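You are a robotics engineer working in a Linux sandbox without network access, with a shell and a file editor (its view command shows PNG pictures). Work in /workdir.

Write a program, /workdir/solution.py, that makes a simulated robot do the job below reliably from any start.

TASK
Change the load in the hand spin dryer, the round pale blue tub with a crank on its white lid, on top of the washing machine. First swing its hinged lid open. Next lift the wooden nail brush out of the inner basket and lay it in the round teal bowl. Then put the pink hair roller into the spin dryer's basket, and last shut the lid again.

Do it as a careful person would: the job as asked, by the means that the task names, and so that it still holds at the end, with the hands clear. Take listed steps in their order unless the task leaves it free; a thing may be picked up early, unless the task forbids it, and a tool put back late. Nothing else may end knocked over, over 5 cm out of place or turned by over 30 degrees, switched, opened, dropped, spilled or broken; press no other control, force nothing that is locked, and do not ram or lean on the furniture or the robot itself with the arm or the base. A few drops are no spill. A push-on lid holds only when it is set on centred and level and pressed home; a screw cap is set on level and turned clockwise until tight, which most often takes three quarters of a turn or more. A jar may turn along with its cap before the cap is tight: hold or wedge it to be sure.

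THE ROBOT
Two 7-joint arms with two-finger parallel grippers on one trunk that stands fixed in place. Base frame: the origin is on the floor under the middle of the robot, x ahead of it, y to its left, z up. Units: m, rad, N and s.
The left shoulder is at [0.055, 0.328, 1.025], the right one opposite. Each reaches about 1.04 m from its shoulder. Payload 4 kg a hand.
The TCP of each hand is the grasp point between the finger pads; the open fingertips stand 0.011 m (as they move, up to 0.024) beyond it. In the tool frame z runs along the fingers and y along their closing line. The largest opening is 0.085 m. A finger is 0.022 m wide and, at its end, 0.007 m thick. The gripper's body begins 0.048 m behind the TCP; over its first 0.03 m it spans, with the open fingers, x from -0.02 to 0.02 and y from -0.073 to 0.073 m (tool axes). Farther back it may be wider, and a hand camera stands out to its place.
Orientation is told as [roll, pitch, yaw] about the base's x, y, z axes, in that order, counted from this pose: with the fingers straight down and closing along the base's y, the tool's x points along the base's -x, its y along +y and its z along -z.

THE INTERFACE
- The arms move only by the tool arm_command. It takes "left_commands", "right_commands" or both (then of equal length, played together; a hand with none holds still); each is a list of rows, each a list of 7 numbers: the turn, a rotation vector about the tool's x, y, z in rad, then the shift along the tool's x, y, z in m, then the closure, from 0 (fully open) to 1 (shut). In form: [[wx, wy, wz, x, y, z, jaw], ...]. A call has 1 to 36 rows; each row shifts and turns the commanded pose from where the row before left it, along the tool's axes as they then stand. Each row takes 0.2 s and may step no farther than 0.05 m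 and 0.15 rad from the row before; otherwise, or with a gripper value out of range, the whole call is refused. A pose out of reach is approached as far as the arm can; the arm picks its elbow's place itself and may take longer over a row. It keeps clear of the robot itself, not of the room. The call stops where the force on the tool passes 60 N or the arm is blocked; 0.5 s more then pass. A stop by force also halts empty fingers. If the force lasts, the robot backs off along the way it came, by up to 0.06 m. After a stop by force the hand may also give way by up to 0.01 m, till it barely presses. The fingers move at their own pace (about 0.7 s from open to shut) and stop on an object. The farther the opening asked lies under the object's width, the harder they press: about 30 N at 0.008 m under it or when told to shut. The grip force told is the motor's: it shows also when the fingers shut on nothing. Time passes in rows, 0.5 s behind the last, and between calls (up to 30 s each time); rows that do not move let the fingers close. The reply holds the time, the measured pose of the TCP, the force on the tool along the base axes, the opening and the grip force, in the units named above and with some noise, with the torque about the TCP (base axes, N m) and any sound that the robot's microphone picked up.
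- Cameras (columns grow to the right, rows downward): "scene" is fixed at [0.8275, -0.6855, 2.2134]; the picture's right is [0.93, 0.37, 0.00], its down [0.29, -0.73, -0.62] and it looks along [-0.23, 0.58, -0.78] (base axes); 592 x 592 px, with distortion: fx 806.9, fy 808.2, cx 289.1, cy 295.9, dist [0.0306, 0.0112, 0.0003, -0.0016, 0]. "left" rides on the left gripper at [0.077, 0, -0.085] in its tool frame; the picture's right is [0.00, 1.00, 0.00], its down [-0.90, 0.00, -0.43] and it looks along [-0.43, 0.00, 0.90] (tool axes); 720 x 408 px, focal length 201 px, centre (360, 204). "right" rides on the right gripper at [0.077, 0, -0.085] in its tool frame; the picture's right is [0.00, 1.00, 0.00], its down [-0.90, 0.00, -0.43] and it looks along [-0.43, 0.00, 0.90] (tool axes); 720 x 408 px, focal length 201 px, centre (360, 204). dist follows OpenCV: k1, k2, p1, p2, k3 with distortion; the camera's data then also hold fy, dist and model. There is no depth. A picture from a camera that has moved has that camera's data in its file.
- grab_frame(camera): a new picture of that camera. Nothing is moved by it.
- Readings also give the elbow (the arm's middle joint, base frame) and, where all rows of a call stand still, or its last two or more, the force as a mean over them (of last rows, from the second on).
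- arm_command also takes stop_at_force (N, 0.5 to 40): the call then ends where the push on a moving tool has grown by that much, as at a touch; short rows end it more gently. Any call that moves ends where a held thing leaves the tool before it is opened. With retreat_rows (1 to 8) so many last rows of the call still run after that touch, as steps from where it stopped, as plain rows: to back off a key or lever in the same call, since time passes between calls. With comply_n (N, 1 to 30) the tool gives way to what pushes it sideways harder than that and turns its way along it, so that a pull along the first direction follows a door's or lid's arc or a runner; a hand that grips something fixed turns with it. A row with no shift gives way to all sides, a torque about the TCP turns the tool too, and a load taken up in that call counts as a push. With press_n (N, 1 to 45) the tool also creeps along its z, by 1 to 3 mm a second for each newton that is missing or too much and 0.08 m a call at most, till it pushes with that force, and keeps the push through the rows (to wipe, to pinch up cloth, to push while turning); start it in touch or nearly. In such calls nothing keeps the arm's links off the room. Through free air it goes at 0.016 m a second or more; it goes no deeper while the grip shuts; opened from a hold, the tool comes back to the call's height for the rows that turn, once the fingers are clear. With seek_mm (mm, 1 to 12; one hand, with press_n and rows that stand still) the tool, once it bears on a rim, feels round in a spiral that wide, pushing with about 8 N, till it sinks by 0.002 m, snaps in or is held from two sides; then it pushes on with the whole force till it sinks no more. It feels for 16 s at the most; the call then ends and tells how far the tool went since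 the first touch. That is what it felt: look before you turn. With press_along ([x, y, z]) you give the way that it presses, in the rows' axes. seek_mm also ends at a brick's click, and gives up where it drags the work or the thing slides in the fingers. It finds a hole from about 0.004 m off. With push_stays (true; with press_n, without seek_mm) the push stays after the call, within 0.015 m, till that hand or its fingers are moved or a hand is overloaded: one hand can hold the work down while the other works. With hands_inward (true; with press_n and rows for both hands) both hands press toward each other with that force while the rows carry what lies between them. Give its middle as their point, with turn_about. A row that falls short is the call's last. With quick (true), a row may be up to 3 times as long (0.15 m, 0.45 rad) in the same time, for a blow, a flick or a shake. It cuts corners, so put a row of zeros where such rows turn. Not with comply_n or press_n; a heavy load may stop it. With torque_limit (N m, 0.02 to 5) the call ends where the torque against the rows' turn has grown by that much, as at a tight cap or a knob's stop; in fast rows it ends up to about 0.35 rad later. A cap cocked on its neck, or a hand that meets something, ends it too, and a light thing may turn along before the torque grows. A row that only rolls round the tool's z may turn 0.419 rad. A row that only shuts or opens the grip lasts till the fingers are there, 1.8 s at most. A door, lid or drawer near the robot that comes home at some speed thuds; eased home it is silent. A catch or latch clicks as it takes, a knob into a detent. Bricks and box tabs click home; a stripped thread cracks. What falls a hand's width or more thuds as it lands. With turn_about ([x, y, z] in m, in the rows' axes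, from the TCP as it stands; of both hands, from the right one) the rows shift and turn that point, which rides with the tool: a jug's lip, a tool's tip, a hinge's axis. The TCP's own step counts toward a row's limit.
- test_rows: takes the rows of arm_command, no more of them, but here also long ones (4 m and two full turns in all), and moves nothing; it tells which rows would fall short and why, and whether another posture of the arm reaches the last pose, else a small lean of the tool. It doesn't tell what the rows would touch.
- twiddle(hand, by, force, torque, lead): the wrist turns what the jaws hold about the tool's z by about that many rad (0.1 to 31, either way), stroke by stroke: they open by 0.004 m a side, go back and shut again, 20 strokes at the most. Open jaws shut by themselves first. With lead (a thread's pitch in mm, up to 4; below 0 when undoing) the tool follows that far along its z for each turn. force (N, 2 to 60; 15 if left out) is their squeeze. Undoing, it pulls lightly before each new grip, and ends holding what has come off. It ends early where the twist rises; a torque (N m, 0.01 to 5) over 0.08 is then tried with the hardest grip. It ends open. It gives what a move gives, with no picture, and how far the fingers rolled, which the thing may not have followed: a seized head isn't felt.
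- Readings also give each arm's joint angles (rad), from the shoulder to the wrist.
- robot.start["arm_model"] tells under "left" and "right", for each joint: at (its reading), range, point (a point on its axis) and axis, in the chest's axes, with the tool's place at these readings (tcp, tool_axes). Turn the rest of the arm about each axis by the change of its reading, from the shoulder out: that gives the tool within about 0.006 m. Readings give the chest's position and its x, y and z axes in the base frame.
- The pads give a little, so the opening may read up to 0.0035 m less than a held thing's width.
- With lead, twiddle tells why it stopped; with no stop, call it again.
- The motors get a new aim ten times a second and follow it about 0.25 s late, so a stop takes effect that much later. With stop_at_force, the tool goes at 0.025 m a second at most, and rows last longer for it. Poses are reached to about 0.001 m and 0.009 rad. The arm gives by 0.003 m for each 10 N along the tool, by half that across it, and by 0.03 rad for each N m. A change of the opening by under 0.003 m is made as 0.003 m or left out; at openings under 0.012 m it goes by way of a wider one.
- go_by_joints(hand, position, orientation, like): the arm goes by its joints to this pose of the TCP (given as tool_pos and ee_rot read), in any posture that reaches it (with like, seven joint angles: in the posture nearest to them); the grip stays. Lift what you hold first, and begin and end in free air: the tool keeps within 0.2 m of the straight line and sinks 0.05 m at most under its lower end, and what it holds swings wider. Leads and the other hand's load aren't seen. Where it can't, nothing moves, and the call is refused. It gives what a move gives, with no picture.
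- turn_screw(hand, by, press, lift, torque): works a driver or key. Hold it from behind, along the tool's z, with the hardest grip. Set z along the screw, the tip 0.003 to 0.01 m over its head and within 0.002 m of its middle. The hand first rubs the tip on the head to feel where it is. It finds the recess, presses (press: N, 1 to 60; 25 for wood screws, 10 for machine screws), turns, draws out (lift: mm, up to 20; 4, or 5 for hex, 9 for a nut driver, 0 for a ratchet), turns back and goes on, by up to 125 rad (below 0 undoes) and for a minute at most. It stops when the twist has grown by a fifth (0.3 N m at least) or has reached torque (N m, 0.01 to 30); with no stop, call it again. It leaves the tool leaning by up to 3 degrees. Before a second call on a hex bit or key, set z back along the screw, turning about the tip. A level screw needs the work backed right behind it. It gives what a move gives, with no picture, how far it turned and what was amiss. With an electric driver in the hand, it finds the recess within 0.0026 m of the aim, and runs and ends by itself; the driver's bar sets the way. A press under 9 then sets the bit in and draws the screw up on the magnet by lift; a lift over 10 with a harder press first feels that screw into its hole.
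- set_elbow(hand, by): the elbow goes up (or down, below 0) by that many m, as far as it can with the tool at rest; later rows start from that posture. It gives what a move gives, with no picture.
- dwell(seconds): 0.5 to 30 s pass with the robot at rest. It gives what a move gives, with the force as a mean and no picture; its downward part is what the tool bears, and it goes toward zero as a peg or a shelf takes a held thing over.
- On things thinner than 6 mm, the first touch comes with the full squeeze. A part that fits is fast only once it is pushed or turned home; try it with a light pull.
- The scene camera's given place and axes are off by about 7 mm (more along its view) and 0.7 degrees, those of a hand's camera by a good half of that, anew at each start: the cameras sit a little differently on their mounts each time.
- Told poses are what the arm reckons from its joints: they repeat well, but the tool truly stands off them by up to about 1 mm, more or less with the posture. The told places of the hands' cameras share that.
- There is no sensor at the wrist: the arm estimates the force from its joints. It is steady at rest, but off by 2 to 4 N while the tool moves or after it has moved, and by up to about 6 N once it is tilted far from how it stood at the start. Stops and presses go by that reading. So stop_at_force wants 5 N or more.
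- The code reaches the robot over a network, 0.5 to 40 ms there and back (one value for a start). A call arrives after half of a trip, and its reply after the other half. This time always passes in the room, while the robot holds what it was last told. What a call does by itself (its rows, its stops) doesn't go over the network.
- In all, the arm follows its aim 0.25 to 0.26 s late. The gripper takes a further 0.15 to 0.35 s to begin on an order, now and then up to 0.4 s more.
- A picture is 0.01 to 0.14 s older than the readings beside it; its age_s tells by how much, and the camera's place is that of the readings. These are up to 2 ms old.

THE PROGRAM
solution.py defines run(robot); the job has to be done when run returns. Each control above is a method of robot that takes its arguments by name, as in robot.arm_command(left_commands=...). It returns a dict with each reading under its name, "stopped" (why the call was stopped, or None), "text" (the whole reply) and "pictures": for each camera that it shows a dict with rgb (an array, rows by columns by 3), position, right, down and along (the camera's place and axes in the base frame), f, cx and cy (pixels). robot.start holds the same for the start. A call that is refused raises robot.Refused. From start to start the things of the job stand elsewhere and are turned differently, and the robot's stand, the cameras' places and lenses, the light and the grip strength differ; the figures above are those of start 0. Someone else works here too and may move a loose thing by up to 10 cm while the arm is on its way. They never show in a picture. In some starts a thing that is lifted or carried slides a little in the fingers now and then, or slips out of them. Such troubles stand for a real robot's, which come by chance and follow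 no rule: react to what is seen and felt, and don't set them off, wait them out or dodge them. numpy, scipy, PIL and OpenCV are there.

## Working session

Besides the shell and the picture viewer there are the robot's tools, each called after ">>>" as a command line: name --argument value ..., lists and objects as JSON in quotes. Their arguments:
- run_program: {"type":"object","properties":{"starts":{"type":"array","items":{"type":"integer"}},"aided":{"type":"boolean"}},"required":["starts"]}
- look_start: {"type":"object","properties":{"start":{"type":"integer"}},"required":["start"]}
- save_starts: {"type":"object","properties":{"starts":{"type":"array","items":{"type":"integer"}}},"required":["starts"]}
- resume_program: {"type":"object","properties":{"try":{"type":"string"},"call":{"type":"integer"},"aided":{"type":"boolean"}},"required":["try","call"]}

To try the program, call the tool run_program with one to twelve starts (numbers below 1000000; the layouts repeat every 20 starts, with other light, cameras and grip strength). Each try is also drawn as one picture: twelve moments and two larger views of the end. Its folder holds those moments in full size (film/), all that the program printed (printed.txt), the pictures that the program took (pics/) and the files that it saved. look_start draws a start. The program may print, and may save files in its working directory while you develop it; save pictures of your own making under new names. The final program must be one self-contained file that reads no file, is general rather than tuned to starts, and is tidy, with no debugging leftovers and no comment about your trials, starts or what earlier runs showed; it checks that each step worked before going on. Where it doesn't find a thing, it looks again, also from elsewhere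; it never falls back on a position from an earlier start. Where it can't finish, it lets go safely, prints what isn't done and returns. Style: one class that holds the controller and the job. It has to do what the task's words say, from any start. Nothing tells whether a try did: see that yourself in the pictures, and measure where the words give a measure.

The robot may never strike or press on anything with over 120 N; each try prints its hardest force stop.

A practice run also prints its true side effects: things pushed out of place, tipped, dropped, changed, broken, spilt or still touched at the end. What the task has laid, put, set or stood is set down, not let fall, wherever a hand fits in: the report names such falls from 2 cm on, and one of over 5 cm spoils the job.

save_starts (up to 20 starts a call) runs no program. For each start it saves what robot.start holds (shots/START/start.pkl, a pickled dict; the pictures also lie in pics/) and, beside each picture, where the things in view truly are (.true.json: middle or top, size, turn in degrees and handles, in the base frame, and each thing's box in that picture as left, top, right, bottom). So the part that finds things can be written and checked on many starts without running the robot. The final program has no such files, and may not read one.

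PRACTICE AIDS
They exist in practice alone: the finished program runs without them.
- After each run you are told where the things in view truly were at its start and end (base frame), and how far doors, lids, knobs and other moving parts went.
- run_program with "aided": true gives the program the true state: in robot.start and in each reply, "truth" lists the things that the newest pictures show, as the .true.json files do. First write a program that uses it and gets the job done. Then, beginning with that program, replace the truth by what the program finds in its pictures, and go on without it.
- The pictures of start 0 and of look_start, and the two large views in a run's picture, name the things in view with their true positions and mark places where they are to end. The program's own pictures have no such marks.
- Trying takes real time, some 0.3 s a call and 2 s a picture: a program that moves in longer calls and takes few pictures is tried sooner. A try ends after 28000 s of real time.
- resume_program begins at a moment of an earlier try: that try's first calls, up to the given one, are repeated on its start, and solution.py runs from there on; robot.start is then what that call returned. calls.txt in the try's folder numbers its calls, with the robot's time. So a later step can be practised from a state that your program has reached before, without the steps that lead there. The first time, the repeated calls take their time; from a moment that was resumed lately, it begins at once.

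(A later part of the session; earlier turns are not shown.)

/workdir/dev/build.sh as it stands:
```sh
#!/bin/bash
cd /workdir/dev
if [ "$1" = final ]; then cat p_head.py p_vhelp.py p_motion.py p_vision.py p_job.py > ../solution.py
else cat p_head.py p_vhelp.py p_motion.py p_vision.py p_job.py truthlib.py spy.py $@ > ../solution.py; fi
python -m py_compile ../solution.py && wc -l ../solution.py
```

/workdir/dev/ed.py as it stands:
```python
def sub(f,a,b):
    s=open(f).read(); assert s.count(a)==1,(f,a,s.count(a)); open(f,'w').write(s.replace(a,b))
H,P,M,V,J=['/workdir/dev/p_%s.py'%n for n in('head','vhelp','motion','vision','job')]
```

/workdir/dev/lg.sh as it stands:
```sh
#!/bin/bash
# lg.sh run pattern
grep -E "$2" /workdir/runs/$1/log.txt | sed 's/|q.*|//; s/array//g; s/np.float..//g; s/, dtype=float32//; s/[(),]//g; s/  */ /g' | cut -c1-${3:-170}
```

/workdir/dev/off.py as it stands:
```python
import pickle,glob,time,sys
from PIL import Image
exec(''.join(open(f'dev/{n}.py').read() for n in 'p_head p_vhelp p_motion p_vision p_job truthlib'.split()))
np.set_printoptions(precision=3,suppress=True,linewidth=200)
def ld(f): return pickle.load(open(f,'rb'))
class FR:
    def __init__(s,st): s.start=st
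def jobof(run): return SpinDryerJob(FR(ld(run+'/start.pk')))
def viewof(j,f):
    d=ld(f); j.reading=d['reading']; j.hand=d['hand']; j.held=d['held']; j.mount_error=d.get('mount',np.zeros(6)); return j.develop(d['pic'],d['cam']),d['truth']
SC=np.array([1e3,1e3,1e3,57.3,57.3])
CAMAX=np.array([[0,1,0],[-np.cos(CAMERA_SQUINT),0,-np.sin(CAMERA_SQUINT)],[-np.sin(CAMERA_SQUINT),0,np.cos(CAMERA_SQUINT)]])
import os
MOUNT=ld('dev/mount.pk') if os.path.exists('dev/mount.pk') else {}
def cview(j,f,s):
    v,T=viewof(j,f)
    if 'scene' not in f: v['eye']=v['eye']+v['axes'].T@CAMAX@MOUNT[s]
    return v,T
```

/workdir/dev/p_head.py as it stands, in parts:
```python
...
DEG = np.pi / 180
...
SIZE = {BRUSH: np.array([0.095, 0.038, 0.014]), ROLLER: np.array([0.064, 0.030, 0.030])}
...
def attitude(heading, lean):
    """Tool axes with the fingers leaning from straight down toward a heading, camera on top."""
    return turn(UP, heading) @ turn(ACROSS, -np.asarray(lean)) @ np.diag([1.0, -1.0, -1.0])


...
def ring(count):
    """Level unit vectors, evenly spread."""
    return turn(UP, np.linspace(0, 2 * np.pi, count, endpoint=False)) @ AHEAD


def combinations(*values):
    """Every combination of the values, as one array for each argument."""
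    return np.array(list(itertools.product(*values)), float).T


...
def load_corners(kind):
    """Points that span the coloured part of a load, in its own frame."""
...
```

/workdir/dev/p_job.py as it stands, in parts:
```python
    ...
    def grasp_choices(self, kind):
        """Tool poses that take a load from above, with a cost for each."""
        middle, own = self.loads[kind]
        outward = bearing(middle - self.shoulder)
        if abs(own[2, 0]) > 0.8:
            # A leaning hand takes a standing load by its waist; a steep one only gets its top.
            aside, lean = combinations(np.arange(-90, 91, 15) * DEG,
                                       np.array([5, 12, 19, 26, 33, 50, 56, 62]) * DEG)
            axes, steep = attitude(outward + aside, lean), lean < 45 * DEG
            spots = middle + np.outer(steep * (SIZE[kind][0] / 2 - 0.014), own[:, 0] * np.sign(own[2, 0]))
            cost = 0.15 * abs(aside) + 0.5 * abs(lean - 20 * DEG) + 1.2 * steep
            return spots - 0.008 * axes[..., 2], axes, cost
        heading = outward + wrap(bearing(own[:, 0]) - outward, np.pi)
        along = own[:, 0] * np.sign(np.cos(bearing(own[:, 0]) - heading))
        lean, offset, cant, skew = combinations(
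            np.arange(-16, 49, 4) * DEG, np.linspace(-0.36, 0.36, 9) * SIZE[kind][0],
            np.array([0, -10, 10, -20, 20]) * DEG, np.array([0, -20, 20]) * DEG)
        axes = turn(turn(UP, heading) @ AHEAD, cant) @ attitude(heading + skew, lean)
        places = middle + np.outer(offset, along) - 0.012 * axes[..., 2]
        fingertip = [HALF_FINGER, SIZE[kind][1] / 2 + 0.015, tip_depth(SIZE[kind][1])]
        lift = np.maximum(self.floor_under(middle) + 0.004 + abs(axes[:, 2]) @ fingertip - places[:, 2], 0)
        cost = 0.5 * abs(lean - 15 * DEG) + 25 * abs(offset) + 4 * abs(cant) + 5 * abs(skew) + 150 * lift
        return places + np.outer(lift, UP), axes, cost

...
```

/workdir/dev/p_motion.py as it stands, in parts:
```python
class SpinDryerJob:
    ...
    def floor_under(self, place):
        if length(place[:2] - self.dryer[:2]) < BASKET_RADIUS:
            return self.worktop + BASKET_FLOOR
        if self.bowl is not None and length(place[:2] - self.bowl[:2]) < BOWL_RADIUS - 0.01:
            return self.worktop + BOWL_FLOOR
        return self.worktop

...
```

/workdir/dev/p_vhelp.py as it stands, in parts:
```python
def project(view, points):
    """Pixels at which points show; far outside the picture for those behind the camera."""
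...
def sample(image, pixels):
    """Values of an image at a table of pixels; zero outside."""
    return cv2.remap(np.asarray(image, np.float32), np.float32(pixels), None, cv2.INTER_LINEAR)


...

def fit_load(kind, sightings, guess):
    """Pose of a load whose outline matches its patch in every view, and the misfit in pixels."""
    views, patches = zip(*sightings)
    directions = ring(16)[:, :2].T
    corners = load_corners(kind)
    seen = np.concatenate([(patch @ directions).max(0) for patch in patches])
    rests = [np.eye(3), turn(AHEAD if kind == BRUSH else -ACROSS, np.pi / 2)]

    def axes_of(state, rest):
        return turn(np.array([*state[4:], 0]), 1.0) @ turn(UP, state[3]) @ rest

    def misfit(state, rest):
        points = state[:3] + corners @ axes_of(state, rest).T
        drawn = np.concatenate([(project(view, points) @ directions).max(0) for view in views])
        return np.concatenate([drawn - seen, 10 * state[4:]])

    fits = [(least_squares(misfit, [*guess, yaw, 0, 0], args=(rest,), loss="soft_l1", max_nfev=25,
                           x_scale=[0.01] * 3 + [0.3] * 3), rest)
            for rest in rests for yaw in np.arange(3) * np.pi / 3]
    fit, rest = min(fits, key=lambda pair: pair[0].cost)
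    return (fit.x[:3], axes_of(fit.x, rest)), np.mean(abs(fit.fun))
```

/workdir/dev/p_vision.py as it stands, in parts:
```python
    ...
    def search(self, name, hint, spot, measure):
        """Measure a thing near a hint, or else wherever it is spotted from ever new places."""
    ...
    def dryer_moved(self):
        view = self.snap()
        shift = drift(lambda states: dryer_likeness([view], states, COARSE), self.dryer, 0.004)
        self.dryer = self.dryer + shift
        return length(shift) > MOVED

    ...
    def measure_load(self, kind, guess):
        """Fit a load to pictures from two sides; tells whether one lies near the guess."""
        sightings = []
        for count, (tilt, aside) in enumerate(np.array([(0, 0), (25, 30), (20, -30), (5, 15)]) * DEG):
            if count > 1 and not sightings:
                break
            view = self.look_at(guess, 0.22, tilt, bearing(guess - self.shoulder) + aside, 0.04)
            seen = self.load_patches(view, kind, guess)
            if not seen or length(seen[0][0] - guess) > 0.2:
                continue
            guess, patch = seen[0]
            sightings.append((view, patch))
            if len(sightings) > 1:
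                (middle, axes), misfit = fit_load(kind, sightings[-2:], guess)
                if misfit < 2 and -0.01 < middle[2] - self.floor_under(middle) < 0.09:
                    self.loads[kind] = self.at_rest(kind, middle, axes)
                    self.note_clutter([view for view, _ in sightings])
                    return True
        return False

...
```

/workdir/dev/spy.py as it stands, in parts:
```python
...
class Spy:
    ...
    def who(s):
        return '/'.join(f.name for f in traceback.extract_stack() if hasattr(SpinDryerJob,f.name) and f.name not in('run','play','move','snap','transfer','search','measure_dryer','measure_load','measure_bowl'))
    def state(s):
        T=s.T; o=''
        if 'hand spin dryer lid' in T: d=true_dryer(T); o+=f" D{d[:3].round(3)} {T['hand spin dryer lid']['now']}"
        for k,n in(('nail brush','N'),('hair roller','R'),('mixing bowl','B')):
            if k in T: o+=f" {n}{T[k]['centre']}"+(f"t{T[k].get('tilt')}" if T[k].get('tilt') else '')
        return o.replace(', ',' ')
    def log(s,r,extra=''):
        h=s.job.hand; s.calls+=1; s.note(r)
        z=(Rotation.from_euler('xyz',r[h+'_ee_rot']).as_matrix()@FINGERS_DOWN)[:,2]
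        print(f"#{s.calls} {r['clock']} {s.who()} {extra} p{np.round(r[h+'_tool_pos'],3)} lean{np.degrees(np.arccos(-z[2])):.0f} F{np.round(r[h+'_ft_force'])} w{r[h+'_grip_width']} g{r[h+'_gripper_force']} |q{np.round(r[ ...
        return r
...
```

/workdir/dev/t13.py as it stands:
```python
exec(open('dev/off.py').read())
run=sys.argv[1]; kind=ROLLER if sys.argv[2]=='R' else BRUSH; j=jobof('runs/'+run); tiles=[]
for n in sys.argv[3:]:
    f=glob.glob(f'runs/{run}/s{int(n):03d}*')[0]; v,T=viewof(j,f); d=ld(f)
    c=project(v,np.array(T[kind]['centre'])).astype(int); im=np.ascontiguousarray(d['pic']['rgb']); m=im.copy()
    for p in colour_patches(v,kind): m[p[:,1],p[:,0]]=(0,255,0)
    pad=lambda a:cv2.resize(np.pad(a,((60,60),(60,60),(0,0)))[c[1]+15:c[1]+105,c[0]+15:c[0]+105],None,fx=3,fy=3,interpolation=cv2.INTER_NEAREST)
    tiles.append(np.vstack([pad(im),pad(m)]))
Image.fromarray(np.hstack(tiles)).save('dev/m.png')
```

```bash
cd /workdir; python - <<'EOF'
exec(open('dev/ed.py').read())
sub(P,"def fit_load(kind, sightings, guess):","def fit_load(kind, sightings, guess, floor):")
sub(P,"""    views, patches = zip(*sightings)
    directions = ring(16)[:, :2].T
    corners = load_corners(kind)
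    seen = np.concatenate([(patch @ directions).max(0) for patch in patches])
""","""    directions, corners = ring(16)[:, :2], load_corners(kind)
    ends = [(view, patch[np.argmax(patch @ directions.T, 0)]) for view, patch in sightings]
    seen = np.concatenate([np.sum(pixels * directions, 1) for _, pixels in ends])
    # Where a patch ends at glare, a finger or the picture's edge, the load may go on unseen.
    trust = np.concatenate([sample(view["clear"] * ~view["burnt"], [pixels + 3 * directions])[0]
                            for view, pixels in ends]).clip(0.2, 1)
""")
sub(P,"""        drawn = np.concatenate([(project(view, points) @ directions).max(0) for view in views])
        return np.concatenate([drawn - seen, 10 * state[4:]])
""","""        beyond = np.concatenate([(project(view, points) @ directions.T).max(0) for view, _ in ends]) - seen
        beyond -= (1 - trust) * np.maximum(beyond - 1, 0)
        sunk = max(floor - 0.003 - points[:, 2].min(), 0)
        return np.concatenate([beyond, 10 * state[4:], [3000 * sunk]])
""")
sub(V,"""fit_load(kind, sightings[-2:], guess)
                if misfit < 2 and -0.01 < middle[2] - self.floor_under(middle) < 0.09:""","""fit_load(kind, sightings[-2:], guess, self.floor_under(guess))
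                if misfit < 2 and middle[2] < self.floor_under(middle) + 0.09:""")
EOF
OMP_NUM_THREADS=1 python dev/t15.py '01[24]_start*' 1,1.25,1.6;  ls runs/014_start24/*find_load.pkl | sed 's/.*\///' | tr '\n' ' '; python dev/t13.py 014_start24 R $(ls runs/014_start24/*t_find_load.pkl | sed -E 's/.*\/s0*([0-9]+)_.*/\1/' | sed -n 3,7p)
```

```text
012_start2 n 1,1/0.6 1,1/0.6 1,1/0.7 | n 3,-7/1.0 4,-7/1.0 3,-7/1.1 | h 0,0/0.5 1,0/0.5 --
012_start20 n 1,1/0.5 1,1/0.5 1,1/0.5 | n 4,1/0.8 4,-9/0.7 4,-11/0.7 | h 0,1/0.6 0,1/0.5 0,1/0.7 | h 1,1/0.7 1,1/0.7 1,1/1.0
012_start25 n 2,0/0.7 2,0/0.7 1,0/0.6 | h 1,0/0.5 1,0/0.5 -- | h 1,0/0.5 1,0/0.7 --
012_start27 n 2,1/0.6 2,1/0.6 1,1/0.5 | h 1,1/0.3 1,1/0.3 8,1/1.5 | h 1,1/0.8 1,1/0.8 1,1/1.1
014_start2 n 1,1/0.7 1,1/0.7 1,1/0.7 | h 0,0/0.6 0,0/0.6 1,0/2.4 | h 1,0/0.4 1,0/0.4 2,0/0.5
014_start21 n 2,2/0.7 2,2/0.6 2,2/0.5 | h 1,1/0.4 10,2/2.6 9,2/1.9 | h 2,1/0.8 -- --
014_start22 n 2,-4/1.0 2,-4/1.0 3,1/0.7 | h 2,0/0.6 4,0/1.9 -- | h 1,0/0.5 -- --
014_start23 n 1,3/0.7 1,3/0.7 1,3/0.7 | h 2,2/0.6 2,2/0.7 1,2/0.6 | h 2,2/0.7 2,2/0.7 2,2/0.9
014_start24 n 4,3/0.7 4,3/0.7 4,3/0.7 | h -- -- -- | h 1,3/0.6 1,3/0.6 3,3/1.1
014_start26 n 2,1/0.9 2,1/0.9 1,1/0.7 | h 1,2/0.3 -- -- | h 1,2/0.5 1,2/0.4 --
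014_start28 n 2,-1/0.5 2,-1/0.5 2,-1/0.6 | h 1,-1/0.6 2,-1/0.8 1,-1/1.4 | h 2,-1/0.5 3,-1/0.4 7,-1/2.2
014_start29 n 3,-1/1.0 2,-1/1.0 3,-1/0.9 | h 1,-2/0.8 2,-2/0.8 -- | h 1,-2/0.6 2,-2/1.2 --
s028_left_find_load.pkl s030_left_find_load.pkl s057_left_find_load.pkl s060_left_find_load.pkl s061_scene_find_load.pkl s063_left_find_load.pkl s065_left_find_load.pkl s086_left_find_load.pkl s088_left_find_load.pkl 
```

View /workdir/dev/m.png

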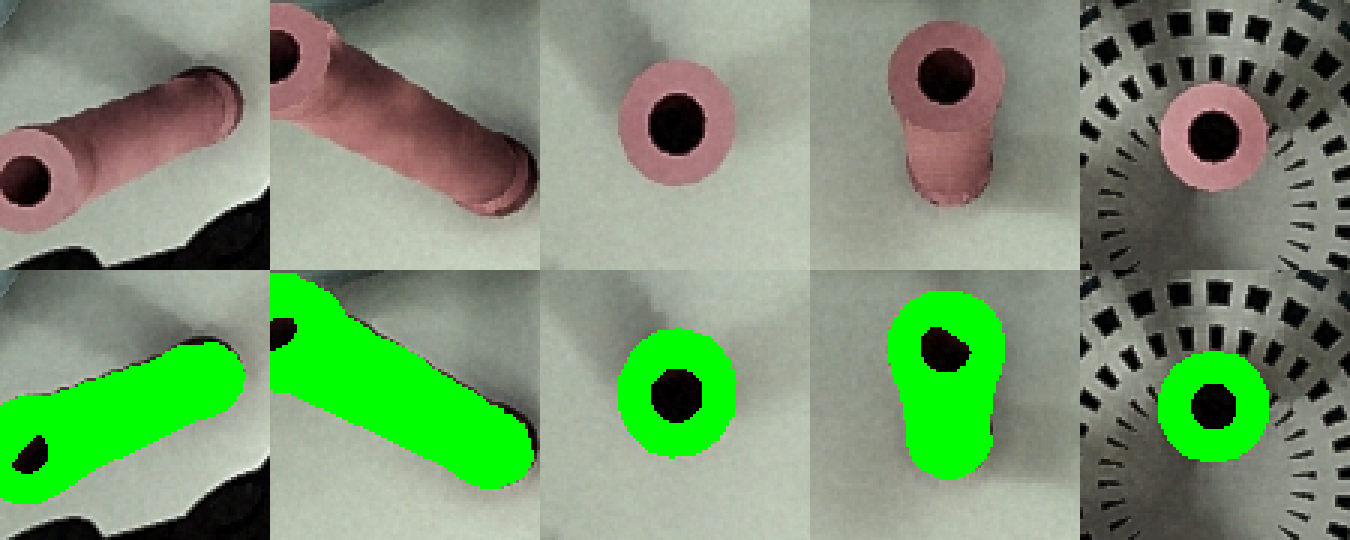

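```bash
cd /workdir; python - <<'EOF'
import pickle,glob,numpy as np,cv2
from PIL import Image
t=[]
for s in (23,24,26,29,2,21):
    f=sorted(glob.glob(f'runs/014_start{s}/s*set_down-descend-dryer_moved.pkl'))[0]; d=pickle.load(open(f,'rb'))
    im=np.uint8(255*(d['pic']['rgb'][190:330,290:430]/255.)**0.6); t.append(cv2.resize(im,None,fx=3,fy=3,interpolation=cv2.INTER_CUBIC)); print(s,d['reading'][d['hand']+'_grip_width'],d['truth']['hair roller'])
Image.fromarray(np.vstack([np.hstack(t[:3]),np.hstack(t[3:])])).save('dev/m.png')
EOF
dev/lg.sh 014_start29 'set_down.* n[0-9]' 250 | tail -6 | sed -E 's/ D\[.* R/ R/; s/ B\[[^]]*\]//'
```

```text
23 0.0284 {'name': 'hair roller', 'centre': [0.826, 0.183, 1.082], 'size': [0.032, 0.028, 0.064], 'yaw': -8.0, 'tilt': 12, 'foot_top_z': [1.047, 1.117]}
24 0.0283 {'name': 'hair roller', 'centre': [0.85, 0.242, 1.087], 'size': [0.032, 0.028, 0.064], 'yaw': -129.0, 'tilt': 12, 'foot_top_z': [1.051, 1.122]}
26 0.0293 {'name': 'hair roller', 'centre': [0.838, 0.158, 1.084], 'size': [0.032, 0.028, 0.064], 'yaw': -124.0, 'tilt': 12, 'foot_top_z': [1.048, 1.119]}
29 0.0312 {'name': 'hair roller', 'centre': [0.801, 0.112, 1.086], 'size': [0.032, 0.028, 0.064], 'yaw': 64.0, 'tilt': 12, 'foot_top_z': [1.052, 1.121]}
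2 0.0311 {'name': 'hair roller', 'centre': [0.832, 0.013, 1.082], 'size': [0.032, 0.028, 0.064], 'yaw': 45.0, 'tilt': 12, 'foot_top_z': [1.047, 1.118]}
21 0.0313 {'name': 'hair roller', 'centre': [0.812, 0.199, 1.094], 'size': [0.032, 0.028, 0.064], 'yaw': 152.0, 'tilt': 13, 'foot_top_z': [1.059, 1.13]}
#74 123.4 set_down/descend/travel n28 p[0.795 0.114 1.091] lean38 F[-2. -0. 1.] w0.0312 g38.9 R[0.801 0.112 1.086]t12 
#76 126.7 set_down/descend n12 p[0.794 0.115 1.032] lean38 F[-2. -3. 3.] w0.0312 g38.8 R[0.8 0.113 1.027]t12 
#78 130.8 set_down/descend n16 p[0.794 0.116 0.955] lean38 F[-3. -2. 1.] w0.0312 g38.5 R[0.8 0.114 0.95]t12 
#80 136.0 set_down/lower_to_touch n24 p[0.795 0.114 0.931] lean39 F[-1. -1. 1.] w0.0312 g39.2 R[0.801 0.113 0.926]t11 STOP stopped in row 22 left hand: the force on the tool changed 
#81 137.1 set_down/lower_to_touch/let_go/set_jaws n1 p[0.795 0.114 0.931] lean38 F[-1. 0. -0.] w0.0451 g0.1 R[0.792 0.116 0.924] 
#82 140.2 set_down/lower_to_touch/let_go/rise/shift n13 p[0.795 0.116 1.082] lean38 F[-1. -1. 0.] w0.0451 g0.1 R[0.792 0.116 0.924] 
```

View /workdir/dev/m.png

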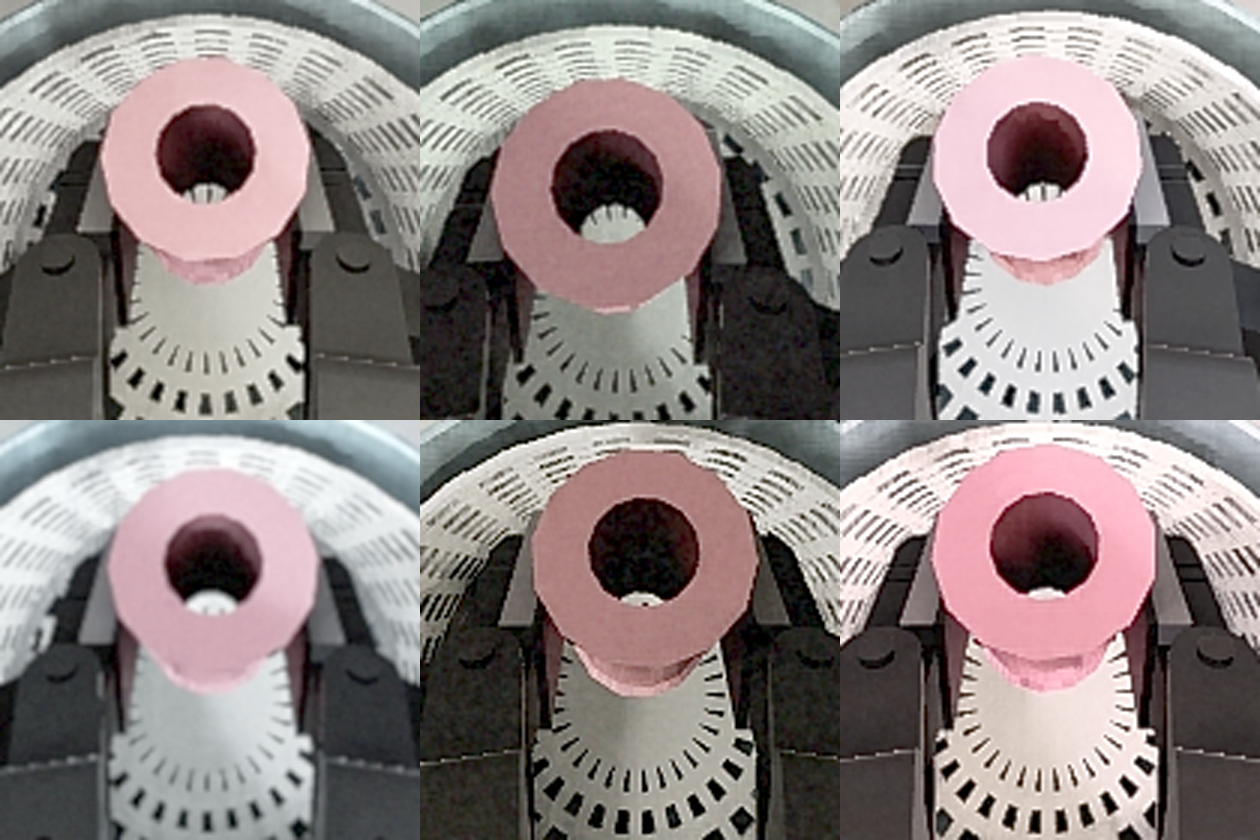

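```bash
cd /workdir; python - <<'EOF'
exec(open('dev/ed.py').read())
sub(J,"""            # A leaning hand takes a standing load by its waist; a steep one only gets its top.
            aside, lean = combinations(np.arange(-90, 91, 15) * DEG,
                                       np.array([5, 12, 19, 26, 33, 50, 56, 62]) * DEG)
            axes, steep = attitude(outward + aside, lean), lean < 45 * DEG
            spots = middle + np.outer(steep * (SIZE[kind][0] / 2 - 0.014), own[:, 0] * np.sign(own[2, 0]))
            cost = 0.15 * abs(aside) + 0.5 * abs(lean - 20 * DEG) + 1.2 * steep
            return spots - 0.008 * axes[..., 2], axes, cost
""","""            aside, lean = combinations(np.arange(-90, 91, 15) * DEG, np.arange(0, 61, 5) * DEG)
            axes = attitude(outward + aside, lean)
            spot = middle + (SIZE[kind][0] / 2 - 0.03) * own[:, 0] * np.sign(own[2, 0])
            return spot - 0.008 * axes[..., 2], axes, 0.15 * abs(aside) + 0.5 * abs(lean - 30 * DEG)
""")
sub(V,"if misfit < 2 and","if misfit < 1.5 + count / 2 and")
EOF
dev/build.sh
```

```text
1209 ../solution.py
```

>>> run_program --starts '[40,42,43,45,47,48]' --aided true

```text
start 40: the program ran to its end; ended at 344 s after 182 calls; force stops 0; side effects: none; picture: runs/015_start40/film.png
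truly, at the start (base frame, m): hand spin dryer lid middle [0.742, 0.341, 1.022], turned to -0.0 degrees (shut 0.0, open 100.0); mixing bowl middle [0.564, 0.051, 0.874], turned 3.0 degrees; hair roller middle [0.563, 0.305, 0.876], turned 104.0 degrees; spin dryer crank middle [0.708, 0.339, 1.046], turned to 0.0 degrees (shut 0.0, open 360.0); face cloth middle [0.68, -0.362, 0.849], its own corners [[0.631, -0.476, 0.847], [0.635, -0.475, 0.854], [0.626, -0.256, 0.853], [0.621, -0.256, 0.847]], 53% lying open; washing machine soap drawer middle [0.573, 0.309, 0.763], slid to 0.0 (shut 0.0, open 0.2); tumble dryer program dial middle [0.504, -0.507, 0.77], turned to -0.0 degrees (shut 0.0, open 315.0); tumble dryer water tank middle [0.577, -0.319, 0.762], slid to 0.0 (shut 0.0, open 0.2); washing machine program dial middle [0.491, 0.123, 0.77], turned to -0.0 degrees (shut 0.0, open 315.0); hand spin dryer middle [0.743, 0.341, 0.929], turned -87.0 degrees
truly, at the end (base frame, m): hand spin dryer lid middle [0.881, 0.348, 1.145], turned to 94.3 degrees (shut 0.0, open 100.0); nail brush middle [0.562, 0.051, 0.863], turned -29.0 degrees; mixing bowl middle [0.564, 0.051, 0.874], turned 3.0 degrees; hair roller middle [0.563, 0.305, 0.876], turned 104.0 degrees; spin dryer basket middle [0.745, 0.341, 0.935], turned to -0.0 degrees (shut 0.0, open 360.0); face cloth middle [0.68, -0.362, 0.849], its own corners [[0.631, -0.476, 0.847], [0.635, -0.475, 0.854], [0.626, -0.256, 0.853], [0.621, -0.256, 0.847]], 53% lying open; tumble dryer program dial middle [0.504, -0.507, 0.77], turned to -0.0 degrees (shut 0.0, open 315.0); tumble dryer water tank middle [0.577, -0.319, 0.762], slid to 0.0 (shut 0.0, open 0.2); hand spin dryer middle [0.743, 0.341, 0.929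], turned -87.0 degrees; laundry capsule middle [0.674, 0.097, 0.858], turned -87.0 degrees
truly, parts that move: hand spin dryer lid turns from 0 (shut) to 100 (open) degrees: -0 at the start, -0 to 94.3 on the way, 94.3 at the end; spin dryer crank turns from 0 (shut) to 360 (open) degrees: 0 at the start, 0 to 0 on the way, 0 at the end; washing machine soap drawer slides from 0 (shut) to 200 (open) mm: 0 at the start, 0 to 0 on the way, 0 at the end; tumble dryer program dial turns from 0 (shut) to 315 (open) degrees: -0 at the start, -0 to -0 on the way, -0 at the end; tumble dryer water tank slides from 0 (shut) to 200 (open) mm: 0 at the start, 0 to 0 on the way, 0 at the end; washing machine program dial turns from 0 (shut) to 315 (open) degrees: -0 at the start, -0 to -0 on the way, -0 at the end; washing machine power button slides from 0 (shut) to 2 (open) mm: -0 at the start, -0 to -0 on the way, -0 at the end; spin dryer basket turns from 0 (shut) to 360 (open) degrees: -0 at the start, -0 to -0 on the way, -0 at the end
Trying again: the hand did not get where it was sent.
Trying again: the hand did not get where it was sent.
Trying again: the hand did not get where it was sent.
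Trying again: the hand did not get where it was sent.
Trying again: the hand did not get where it was sent.
Trying again: the hand did not get where it was sent.
Trying again: the hand did not get where it was sent.
Trying again: the hand did not get where it was sent.
Trying again: the hand did not get where it was sent.
Trying again: the hand did not get where it was sent.
Giving up: the hair roller could not be brought to its place. Not done: put the hair roller into the basket, shut the lid.

start 42: the program ran to its end; ended at 261 s after 158 calls; force stops 0; side effects: none; picture: runs/015_start42/film.png
truly, at the start (base frame, m): hand spin dryer lid middle [0.787, -0.006, 1.019], turned to -0.0 degrees (shut 0.0, open 100.0); mixing bowl middle [0.564, -0.262, 0.871], turned -7.0 degrees; hair roller middle [0.557, 0.012, 0.873], turned -3.0 degrees; washing machine start button middle [0.502, -0.267, 0.752], slid to -0.0 (shut 0.0, open 0.002); laundry capsule middle [0.673, -0.295, 0.855], turned -97.0 degrees; tumble dryer water tank middle [0.535, -0.459, 0.76], slid to 0.0 (shut 0.0, open 0.2); face cloth middle [0.629, -0.518, 0.847], its own corners [[0.561, -0.623, 0.844], [0.566, -0.623, 0.851], [0.593, -0.404, 0.85], [0.589, -0.404, 0.844]], 53% lying open; laundry capsule middle [0.68, -0.235, 0.855], turned -97.0 degrees; laundry capsule tub middle [0.699, -0.268, 0.866], turned -97.0 degrees; laundry capsule middle [0.719, -0.3, 0.855], turned -97.0 degrees
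truly, at the end (base frame, m): hand spin dryer lid middle [0.784, -0.006, 1.019], turned to -0.0 degrees (shut 0.0, open 100.0); nail brush middle [0.563, -0.262, 0.861], turned 7.0 degrees; mixing bowl middle [0.564, -0.262, 0.871], turned -7.0 degrees; hair roller middle [0.818, 0.007, 0.915], turned -19.0 degrees; spin dryer crank middle [0.75, -0.001, 1.044], turned to -0.0 degrees (shut 0.0, open 360.0); laundry capsule middle [0.68, -0.235, 0.855], turned -97.0 degrees; laundry capsule middle [0.673, -0.295, 0.855], turned -97.0 degrees; laundry capsule tub middle [0.699, -0.268, 0.866], turned -97.0 degrees; laundry capsule middle [0.726, -0.241, 0.855], turned -97.0 degrees; laundry capsule middle [0.719, -0.3, 0.855], turned -97.0 degrees
truly, parts that move: hand spin dryer lid turns from 0 (shut) to 100 (open) degrees: -0 at the start, -0 to 94.2 on the way, -0 at the end; washing machine start button slides from 0 (shut) to 2 (open) mm: -0 at the start, -0 to -0 on the way, -0 at the end; tumble dryer water tank slides from 0 (shut) to 200 (open) mm: 0 at the start, 0 to 0 on the way, 0 at the end; spin dryer crank turns from 0 (shut) to 360 (open) degrees: 0 at the start, 0 to 0 on the way, -0 at the end; washing machine program dial turns from 0 (shut) to 315 (open) degrees: -0 at the start, -0 to -0 on the way, -0 at the end; washing machine soap drawer slides from 0 (shut) to 200 (open) mm: 0 at the start, 0 to 0 on the way, 0 at the end; spin dryer basket turns from 0 (shut) to 360 (open) degrees: -0 at the start, -0 to -0 on the way, -0 at the end; spin dryer basket turns from 0 (shut) to 360 (open) degrees: -0 at the start, -0 to 0.7 on the way, 0.6 at the end
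Trying again: the nail brush has moved.
Trying again: the nail brush slipped out of the fingers.

start 43: the program ran to its end; ended at 206 s after 125 calls; force stops 0; side effects: none; picture: runs/015_start43/film.png
truly, at the start (base frame, m): hand spin dryer lid middle [0.778, 0.192, 1.023], turned to -0.0 degrees (shut 0.0, open 100.0); mixing bowl middle [0.587, -0.088, 0.875], turned 0.0 degrees; hair roller middle [0.627, 0.178, 0.877], turned 20.0 degrees; spin dryer crank middle [0.744, 0.192, 1.048], turned to 0.0 degrees (shut 0.0, open 360.0); tumble dryer water tank middle [0.581, -0.392, 0.764], slid to 0.0 (shut 0.0, open 0.2); face cloth middle [0.682, -0.44, 0.851], its own corners [[0.627, -0.551, 0.848], [0.631, -0.551, 0.855], [0.632, -0.331, 0.854], [0.628, -0.331, 0.848]], 53% lying open; washing machine soap drawer middle [0.608, 0.235, 0.765], slid to 0.0 (shut 0.0, open 0.2); tumble dryer program dial middle [0.499, -0.576, 0.772], turned to -0.0 degrees (shut 0.0, open 315.0)
truly, at the end (base frame, m): hand spin dryer lid middle [0.775, 0.191, 1.023], turned to -0.0 degrees (shut 0.0, open 100.0); nail brush middle [0.586, -0.088, 0.865], turned -38.0 degrees; mixing bowl middle [0.587, -0.089, 0.875], turned 0.0 degrees; spin dryer crank middle [0.74, 0.191, 1.048], turned to 0.0 degrees (shut 0.0, open 360.0); tumble dryer water tank middle [0.581, -0.392, 0.764], slid to 0.0 (shut 0.0, open 0.2); face cloth middle [0.682, -0.44, 0.851], its own corners [[0.627, -0.551, 0.848], [0.631, -0.551, 0.855], [0.632, -0.331, 0.854], [0.628, -0.331, 0.848]], 53% lying open; hand spin dryer middle [0.775, 0.191, 0.93], turned -90.0 degrees; tumble dryer program dial middle [0.499, -0.576, 0.772], turned to -0.0 degrees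 (shut 0.0, open 315.0)
truly, parts that move: hand spin dryer lid turns from 0 (shut) to 100 (open) degrees: -0 at the start, -0 to 94.2 on the way, -0 at the end; spin dryer crank turns from 0 (shut) to 360 (open) degrees: 0 at the start, 0 to 0 on the way, 0 at the end; tumble dryer water tank slides from 0 (shut) to 200 (open) mm: 0 at the start, 0 to 0 on the way, 0 at the end; washing machine soap drawer slides from 0 (shut) to 200 (open) mm: 0 at the start, 0 to 0 on the way, 0 at the end; tumble dryer program dial turns from 0 (shut) to 315 (open) degrees: -0 at the start, -0 to -0 on the way, -0 at the end; washing machine program dial turns from 0 (shut) to 315 (open) degrees: -0 at the start, -0 to -0 on the way, -0 at the end; spin dryer basket turns from 0 (shut) to 360 (open) degrees: -0 at the start, -0 to 0.4 on the way, 0.4 at the end; spin dryer basket turns from 0 (shut) to 360 (open) degrees: -0 at the start, -0 to 0.4 on the way, 0.4 at the end

start 45: the program ran to its end; ended at 217 s after 126 calls; force stops 0; side effects: none; picture: runs/015_start45/film.png
truly, at the start (base frame, m): hand spin dryer lid middle [0.772, 0.244, 1.018], turned to -0.0 degrees (shut 0.0, open 100.0); mixing bowl middle [0.574, -0.033, 0.87], turned -1.0 degrees; hair roller middle [0.645, 0.08, 0.872], turned -62.0 degrees; spin dryer crank middle [0.737, 0.244, 1.042], turned to 0.0 degrees (shut 0.0, open 360.0); face cloth middle [0.662, -0.419, 0.846], its own corners [[0.604, -0.53, 0.843], [0.608, -0.529, 0.85], [0.614, -0.309, 0.849], [0.61, -0.31, 0.843]], 53% lying open; tumble dryer water tank middle [0.561, -0.369, 0.758], slid to 0.0 (shut 0.0, open 0.2); tumble dryer program dial middle [0.476, -0.551, 0.766], turned to -0.0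 degrees (shut 0.0, open 315.0); washing machine soap drawer middle [0.601, 0.257, 0.76], slid to 0.0 (shut 0.0, open 0.2)
truly, at the end (base frame, m): hand spin dryer lid middle [0.768, 0.244, 1.018], turned to -0.0 degrees (shut 0.0, open 100.0); nail brush middle [0.575, -0.031, 0.859], turned -35.0 degrees; mixing bowl middle [0.574, -0.033, 0.87], turned -1.0 degrees; spin dryer crank middle [0.734, 0.244, 1.042], turned to 0.0 degrees (shut 0.0, open 360.0); face cloth middle [0.662, -0.419, 0.846], its own corners [[0.604, -0.53, 0.843], [0.608, -0.529, 0.85], [0.614, -0.309, 0.849], [0.61, -0.31, 0.843]], 53% lying open; tumble dryer water tank middle [0.561, -0.369, 0.758], slid to 0.0 (shut 0.0, open 0.2); tumble dryer program dial middle [0.476, -0.551, 0.766], turned to -0.0 degrees (shut 0.0, open 315.0); hand spin dryer middle [0.769, 0.244, 0.925], turned -91.0 degrees
truly, parts that move: hand spin dryer lid turns from 0 (shut) to 100 (open) degrees: -0 at the start, -0 to 94.2 on the way, -0 at the end; spin dryer crank turns from 0 (shut) to 360 (open) degrees: 0 at the start, 0 to 0 on the way, 0 at the end; tumble dryer water tank slides from 0 (shut) to 200 (open) mm: 0 at the start, 0 to 0 on the way, 0 at the end; tumble dryer program dial turns from 0 (shut) to 315 (open) degrees: -0 at the start, -0 to -0 on the way, -0 at the end; washing machine soap drawer slides from 0 (shut) to 200 (open) mm: 0 at the start, 0 to 0 on the way, 0 at the end; washing machine program dial turns from 0 (shut) to 315 (open) degrees: -0 at the start, -0 to -0 on the way, -0 at the end; spin dryer basket turns from 0 (shut) to 360 (open) degrees: -0 at the start, -0 to 0.1 on the way, 0 at the end; spin dryer basket turns from 0 (shut) to 360 (open) degrees: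 -0 at the start, -0 to 0.1 on the way, 0 at the end

start 47: the program ran to its end; ended at 370 s after 201 calls; force stops 0; side effects: none; picture: runs/015_start47/film.png
truly, at the start (base frame, m): hand spin dryer lid middle [0.737, 0.292, 1.026], turned to -0.0 degrees (shut 0.0, open 100.0); mixing bowl middle [0.56, 0.002, 0.878], turned 3.0 degrees; hair roller middle [0.555, -0.105, 0.88], turned 75.0 degrees; spin dryer crank middle [0.703, 0.29, 1.05], turned to 0.0 degrees (shut 0.0, open 360.0); face cloth middle [0.676, -0.397, 0.853], its own corners [[0.626, -0.511, 0.851], [0.63, -0.51, 0.857], [0.621, -0.29, 0.856], [0.616, -0.291, 0.851]], 53% lying open; tumble dryer water tank middle [0.572, -0.354, 0.766], slid to 0.0 (shut 0.0, open 0.2); washing machine soap drawer middle [0.567, 0.274, 0.767], slid to 0.0 (shut 0.0, open 0.2); tumble dryer program dial middle [0.499, -0.541, 0.774], turned to -0.0 degrees (shut 0.0, open 315.0); hand spin dryer middle [0.738, 0.292, 0.933], turned -87.0 degrees; washing machine program dial middle [0.486, 0.089, 0.774], turned to -0.0 degrees (shut 0.0, open 315.0)
truly, at the end (base frame, m): hand spin dryer lid middle [0.875, 0.299, 1.148], turned to 93.9 degrees (shut 0.0, open 100.0); nail brush middle [0.562, 0.003, 0.867], turned -33.0 degrees; mixing bowl middle [0.56, 0.002, 0.878], turned 3.0 degrees; hair roller middle [0.555, -0.105, 0.88], turned 75.0 degrees; spin dryer basket middle [0.74, 0.292, 0.939], turned to -0.0 degrees (shut 0.0, open 360.0); face cloth middle [0.676, -0.397, 0.853], its own corners [[0.626, -0.511, 0.851], [0.63, -0.51, 0.857], [0.621, -0.29, 0.856], [0.616, -0.291, 0.851]], 53% lying open; tumble dryer water tank middle [0.572, -0.354, 0.766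], slid to 0.0 (shut 0.0, open 0.2); hand spin dryer middle [0.738, 0.292, 0.933], turned -87.0 degrees; washing machine start button middle [0.508, -0.17, 0.758], slid to -0.0 (shut 0.0, open 0.002); tumble dryer program dial middle [0.499, -0.541, 0.774], turned to -0.0 degrees (shut 0.0, open 315.0)
truly, parts that move: hand spin dryer lid turns from 0 (shut) to 100 (open) degrees: -0 at the start, -0 to 93.9 on the way, 93.9 at the end; spin dryer crank turns from 0 (shut) to 360 (open) degrees: 0 at the start, 0 to 0 on the way, 0 at the end; tumble dryer water tank slides from 0 (shut) to 200 (open) mm: 0 at the start, 0 to 0 on the way, 0 at the end; washing machine soap drawer slides from 0 (shut) to 200 (open) mm: 0 at the start, 0 to 0 on the way, 0 at the end; tumble dryer program dial turns from 0 (shut) to 315 (open) degrees: -0 at the start, -0 to -0 on the way, -0 at the end; washing machine program dial turns from 0 (shut) to 315 (open) degrees: -0 at the start, -0 to -0 on the way, -0 at the end; spin dryer basket turns from 0 (shut) to 360 (open) degrees: -0 at the start, -0 to -0 on the way, -0 at the end; spin dryer basket turns from 0 (shut) to 360 (open) degrees: -0 at the start, -0 to -0 on the way, -0 at the end
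Trying again: the nail brush has moved.
Trying again: the hand did not get where it was sent.
Trying again: the hand did not get where it was sent.
Trying again: the hand did not get where it was sent.
Trying again: the hand did not get where it was sent.
Trying again: the hand did not get where it was sent.
Trying again: the hand did not get where it was sent.
Trying again: the hand did not get where it was sent.
Trying again: the hand did not get where it was sent.
Trying again: the hand did not get where it was sent.
Trying again: the hand did not get where it was sent.
Giving up: the hair roller could not be brought to its place. Not done: put the hair roller into the basket, shut the lid.

start 48: the program ran to its end; ended at 244 s after 174 calls; force stops 0; side effects: none; picture: runs/015_start48/film.png
truly, at the start (base frame, m): hand spin dryer lid middle [0.901, 0.216, 1.035], turned to -0.0 degrees (shut 0.0, open 100.0); mixing bowl middle [0.681, -0.088, 0.887], turned -140.0 degrees; hair roller middle [0.671, 0.048, 0.889], turned 153.0 degrees; tumble dryer program dial middle [0.556, -0.519, 0.783], turned to -0.0 degrees (shut 0.0, open 315.0); washing machine soap drawer middle [0.623, 0.296, 0.776], slid to 0.0 (shut 0.0, open 0.2); tumble dryer water tank middle [0.629, -0.332, 0.775], slid to 0.0 (shut 0.0, open 0.2); washing machine program dial middle [0.542, 0.111, 0.783], turned to -0.0 degrees (shut 0.0, open 315.0); face cloth middle [0.732, -0.374, 0.862], its own corners [[0.683, -0.488, 0.86], [0.687, -0.488, 0.867], [0.677, -0.268, 0.866], [0.673, -0.269, 0.86]], 53% lying open
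truly, at the end (base frame, m): hand spin dryer lid middle [1.039, 0.223, 1.157], turned to 94.3 degrees (shut 0.0, open 100.0); nail brush middle [0.681, -0.088, 0.878], turned -36.0 degrees; mixing bowl middle [0.682, -0.088, 0.887], turned -140.0 degrees; hair roller middle [0.671, 0.048, 0.889], turned 153.0 degrees; tumble dryer program dial middle [0.556, -0.519, 0.783], turned to -0.0 degrees (shut 0.0, open 315.0); tumble dryer water tank middle [0.629, -0.332, 0.775], slid to 0.0 (shut 0.0, open 0.2); face cloth middle [0.732, -0.374, 0.862], its own corners [[0.683, -0.488, 0.86], [0.687, -0.488, 0.867], [0.677, -0.268, 0.866], [0.673, -0.269, 0.86]], 53% lying open
truly, parts that move: hand spin dryer lid turns from 0 (shut) to 100 (open) degrees: -0 at the start, -0 to 94.3 on the way, 94.3 at the end; tumble dryer program dial turns from 0 (shut) to 315 (open) degrees: -0 at the start, -0 to -0 on the way, -0 at the end; washing machine soap drawer slides from 0 (shut) to 200 (open) mm: 0 at the start, 0 to 0 on the way, 0 at the end; tumble dryer water tank slides from 0 (shut) to 200 (open) mm: 0 at the start, 0 to 0 on the way, 0 at the end; washing machine program dial turns from 0 (shut) to 315 (open) degrees: -0 at the start, -0 to -0 on the way, -0 at the end; spin dryer crank turns from 0 (shut) to 360 (open) degrees: 0 at the start, 0 to 0 on the way, 0 at the end; spin dryer basket turns from 0 (shut) to 360 (open) degrees: -0 at the start, -0.2 to 3.2 on the way, 3.2 at the end; spin dryer basket turns from 0 (shut) to 360 (open) degrees: -0 at the start, -0.2 to 3.2 on the way, 3.2 at the end
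Trying again: the nail brush slipped out of the fingers.
Trying again: the hand does not fit round the nail brush.
Trying again: the hand does not fit round the nail brush.
Trying again: the hand does not fit round the nail brush.
Trying again: the hand does not fit round the nail brush.
Trying again: the hand does not fit round the nail brush.
Trying again: the hand does not fit round the nail brush.
Trying again: the hand does not fit round the nail brush.
Trying again: the hand does not fit round the nail brush.
Giving up: the nail brush could not be brought to its place. Not done: lay the nail brush in the bowl, put the hair roller into the basket, shut the lid.
```

```bash
cd /workdir; for s in 40 47; do n=$(grep -n -m1 'did not get' runs/015_start$s/log.txt | cut -d: -f1); sed -n "$((n-5)),$((n))p" runs/015_start$s/log.txt | sed -E 's/ D\[.* R/ R/; s/ B\[[^]]*\]//; s/array//g; s/  */ /g' | cut -c1-330; done; echo; dev/lg.sh 015_start48 'Trying|fit_load|= find_load|plan_grasp|pick_up.* n[0-9]|set_down.* n[0-9]' 250 | sed -E 's/ D\[[^]]*\] [0-9.]+//; s/ R\[.*B\[[^]]*\]//' | head -30
```

```text
 = find_load ('hair roller', 'err', ([-0.6, 0.9, -0.3]), ([ 0., -0., 1.]), ([0., 0., 1.]))
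 = plan_grasp (([-0.0012, -0.0038, 0.0089]), ([ 0.15, 0.48, -0.87]), np.float64(0.055999999999999994), 'gap', ([0.0216]))
#72 135.0 pick_up/set_jaws n1 p[0.462 0.251 0.955] lean30 F[ 0. -0. -2.] w0.056 g0.2 |q[-1.6 -0.8 -1.4 2.1 2.3 -0.7 -3.1] e[0.06 0.03 1.32]| R[0.563 0.305 0.876] 
#73 135.8 pick_up/descend/travel/raise_elbow p[0.462 0.251 0.955] lean30 F[ 0. -0. -2.] w0.056 g0.0 |q[-1.6 -0.8 -1.4 2.1 2.3 -0.7 -3.1] e[0.06 0.03 1.32]| R[0.563 0.305 0.876] 
#74 138.1 pick_up/descend/travel n8 p[0.514 0.279 0.955] lean30 F[ 1. -2. -2.] w0.056 g0.0 |q[-2.3 -1.7 -0.6 1.9 1.7 -2. -3.1] e[0.33 0.01 0.96]| R[0.563 0.305 0.876] 
Trying again: the hand did not get where it was sent.
 ~ fit_load find_load (([ 0.553 , -0.1055, 0.8819]), ([0.03, 0. , 1. ]), np.float64(0.41))
 = find_load ('hair roller', 'err', ([-2. , -0.5, -0.4]), ([0., 0., 1.]), ([0., 0., 1.]))
 = plan_grasp (([-0.0001, 0.0014, 0.0099]), ([ 0.01, -0.17, -0.98]), np.float64(0.055999999999999994), 'gap', ([0.0131]))
#84 143.7 pick_up/set_jaws n1 p[ 0.442 -0.085 0.96 ] lean30 F[ 2. -1. 0.] w0.0564 g0.0 |q[ 0.9 0.5 -0.3 1.7 -2.4 -0.8 1.7] e[0.19 0.19 1.4 ]| R[0.555 -0.105 0.88] 
#85 147.9 pick_up/descend/travel n18 p[ 0.535 -0.1 0.987] lean13 F[2. 1. 0.] w0.0564 g0.0 |q[ 0.3 1.3 -1.9 1.1 -1.6 -1.8 3.1] e[0.45 0.24 1.14]| R[0.555 -0.105 0.88] 
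Trying again: the hand did not get where it was sent.

 ~ fit_load find_load [0.9058 0.2193 0.9182] [-0.98 -0.07 0.19] 0.66
 = find_load 'nail brush' 'err' [ 2.8 3.3 -3.7] [-1. -0.07 0. ] [1. 0.05 0. ]
 = plan_grasp [0.0271 0.0019 0.0097] [ 0.59 0.04 -0.81] 0.064 'gap' [0.0016]
#31 56.9 pick_up/set_jaws n1 p[0.801 0.177 1.078] lean50 F[ 1. 0. -0.] w0.0644 g0.1 N[0.903 0.216 0.913] 
#33 62.8 pick_up/descend/travel n9 p[0.933 0.221 0.996] lean38 F[0. 1. 1.] w0.0644 g0.0 N[0.903 0.216 0.913] 
#35 64.9 pick_up/descend n6 p[0.932 0.221 0.966] lean36 F[-0. 0. 0.] w0.0644 g0.0 N[0.903 0.216 0.913] 
#37 67.2 pick_up/descend n8 p[0.933 0.221 0.927] lean36 F[-0. 1. 0.] w0.0644 g0.2 N[0.903 0.216 0.913] 
#39 69.2 pick_up/set_jaws n1 p[0.933 0.221 0.927] lean36 F[0. 1. 0.] w0.038 g41.9 N[0.903 0.216 0.913] 
#40 71.3 pick_up/rise/shift n14 p[0.933 0.221 1.026] lean39 F[1. 1. 0.] w0.0181 g0.1 N[0.925 0.256 0.913]t180 STOP stopped in row 9 left hand: the held thing left the tool; the comm
Trying again: the nail brush slipped out of the fingers.
 ~ fit_load find_load [0.9272 0.258 0.9127] [ 0.95 -0.13 -0.29] 2.55
 ~ fit_load find_load [0.9282 0.2606 0.9065] [ 0.97 -0.15 -0.17] 1.42
 = find_load 'nail brush' 'err' [ 3.2 4.6 -14. ] [ 0.97 -0.15 -0.17] [ 0.98 -0.21 0. ]
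 = plan_grasp [ 0.0095 -0.0056 0.0218] [ 0.6 0.25 -0.76] 0.052 'gap' [0.0026]
#53 94.1 pick_up/set_jaws n1 p[0.843 0.312 1.088] lean45 F[1. 1. 1.] w0.0521 g0.0 N[0.925 0.256 0.913]t180 
#54 97.4 pick_up/descend/travel n13 p[0.938 0.254 0.998] lean42 F[-0. 1. 0.] w0.0521 g0.0 N[0.925 0.256 0.913]t180 
#56 99.3 pick_up/descend n6 p[0.938 0.256 0.969] lean41 F[0. 1. 1.] w0.0521 g0.0 N[0.925 0.256 0.913]t180 
#58 101.8 pick_up/descend n9 p[0.938 0.255 0.928] lean40 F[-1. 0. 1.] w0.0521 g0.0 N[0.924 0.257 0.913]t180 
#60 103.5 pick_up/set_jaws n1 p[0.938 0.254 0.929] lean40 F[-0. 1. 1.] w0.0391 g41.9 N[0.921 0.254 0.913]t180 
#61 106.8 pick_up/rise/shift n14 p[0.937 0.255 1.087] lean47 F[-0. 0. -2.] w0.0391 g41.8 N[0.922 0.255 1.07]t172 
#62 112.7 set_down/descend/travel n26 p[ 0.693 -0.092 1.01 ] lean40 F[1. 1. 1.] w0.0388 g41.7 N[0.679 -0.084 0.993]t173 
#65 115.0 set_down/descend n8 p[ 0.695 -0.092 0.974] lean40 F[-0. 1. 0.] w0.0384 g41.8 N[0.681 -0.085 0.957]t174 
#68 117.4 set_down/descend n8 p[ 0.694 -0.092 0.934] lean40 F[-0. 2. 1.] w0.0384 g41.6 N[0.68 -0.086 0.917]t175 
#71 123.1 set_down/lower_to_touch n25 p[ 0.696 -0.094 0.898] lean40 F[0. 0. 3.] w0.0384 g41.9 N[0.682 -0.087 0.88]t175 
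#72 124.2 set_down/lower_to_touch/let_go/set_jaws n1 p[ 0.696 -0.094 0.898] lean40 F[0. 1. 2.] w0.0528 g0.0 N[0.681 -0.088 0.878]t177 
#73 126.2 set_down/lower_to_touch/let_go/rise/shift n7 p[ 0.695 -0.094 0.978] lean40 F[0. 0. 0.] w0.0528 g0.0 N[0.681 -0.088 0.878]t177 
 ~ fit_load find_load [ 1.0083 -0.2934 0.9158] [ 0.49 0.7 -0.52] 1.43
 = find_load 'nail brush' 'err' [ 327.3 -205.4 30.3] [ 0.49 0.7 -0.52] [ 0.81 -0.59 0. ]
Trying again: the hand does not fit round the nail brush.
 ~ fit_load find_load [ 0.9748 -0.2978 0.9478] [-0.65 0.6 0.47] 5.72
```

```bash
cd /workdir; python - <<'EOF'
import re,glob,pickle,numpy as np
st=pickle.load(open('runs/015_start40/start.pk','rb')); print(st['arm_model']['left']['range'])
for d in sorted(glob.glob('runs/01[45]_start*')):
    o=[]; prev=None; was=False
    for l in open(d+'/log.txt'):
        if 'did not get' in l: o.append('STUCK'); break
        if not l.startswith('#'): continue
        q=np.array(re.search(r'\|q\[(.*?)\]',l)[1].split(),float); n=l.split()[0]; who=l.split()[2].split('/'); lean=re.search(r'lean(\d+)',l)[1]
        now=(abs(q[[0,2]]).max()>2.0, abs(q[[4,6]]).max()>2.0)
        if prev and now!=was: o.append(f"{n[1:]}:{who[0][:6]}{'.L' if 'look_at' in who else ''}{'.E' if 'raise_elbow' in who else ''} {prev}>{lean} {'S'*now[0]}{'W'*now[1]}")
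        prev,was=lean,now
    print(d[9:],'; '.join(o))
EOF
grep -n -A12 "test_rows" dev/*.py | head -40
```

```text
[[-3.05433, 3.05433], [-2.19911, 2.19911], [-3.05433, 3.05433], [0.03491, 2.53073], [-3.05433, 3.05433], [-2.04204, 2.04204], [-3.05433, 3.05433]]Traceback (most recent call last):
  File "<stdin>", line 10, in <module>
TypeError: can't multiply sequence by non-int of type 'numpy.bool'
```

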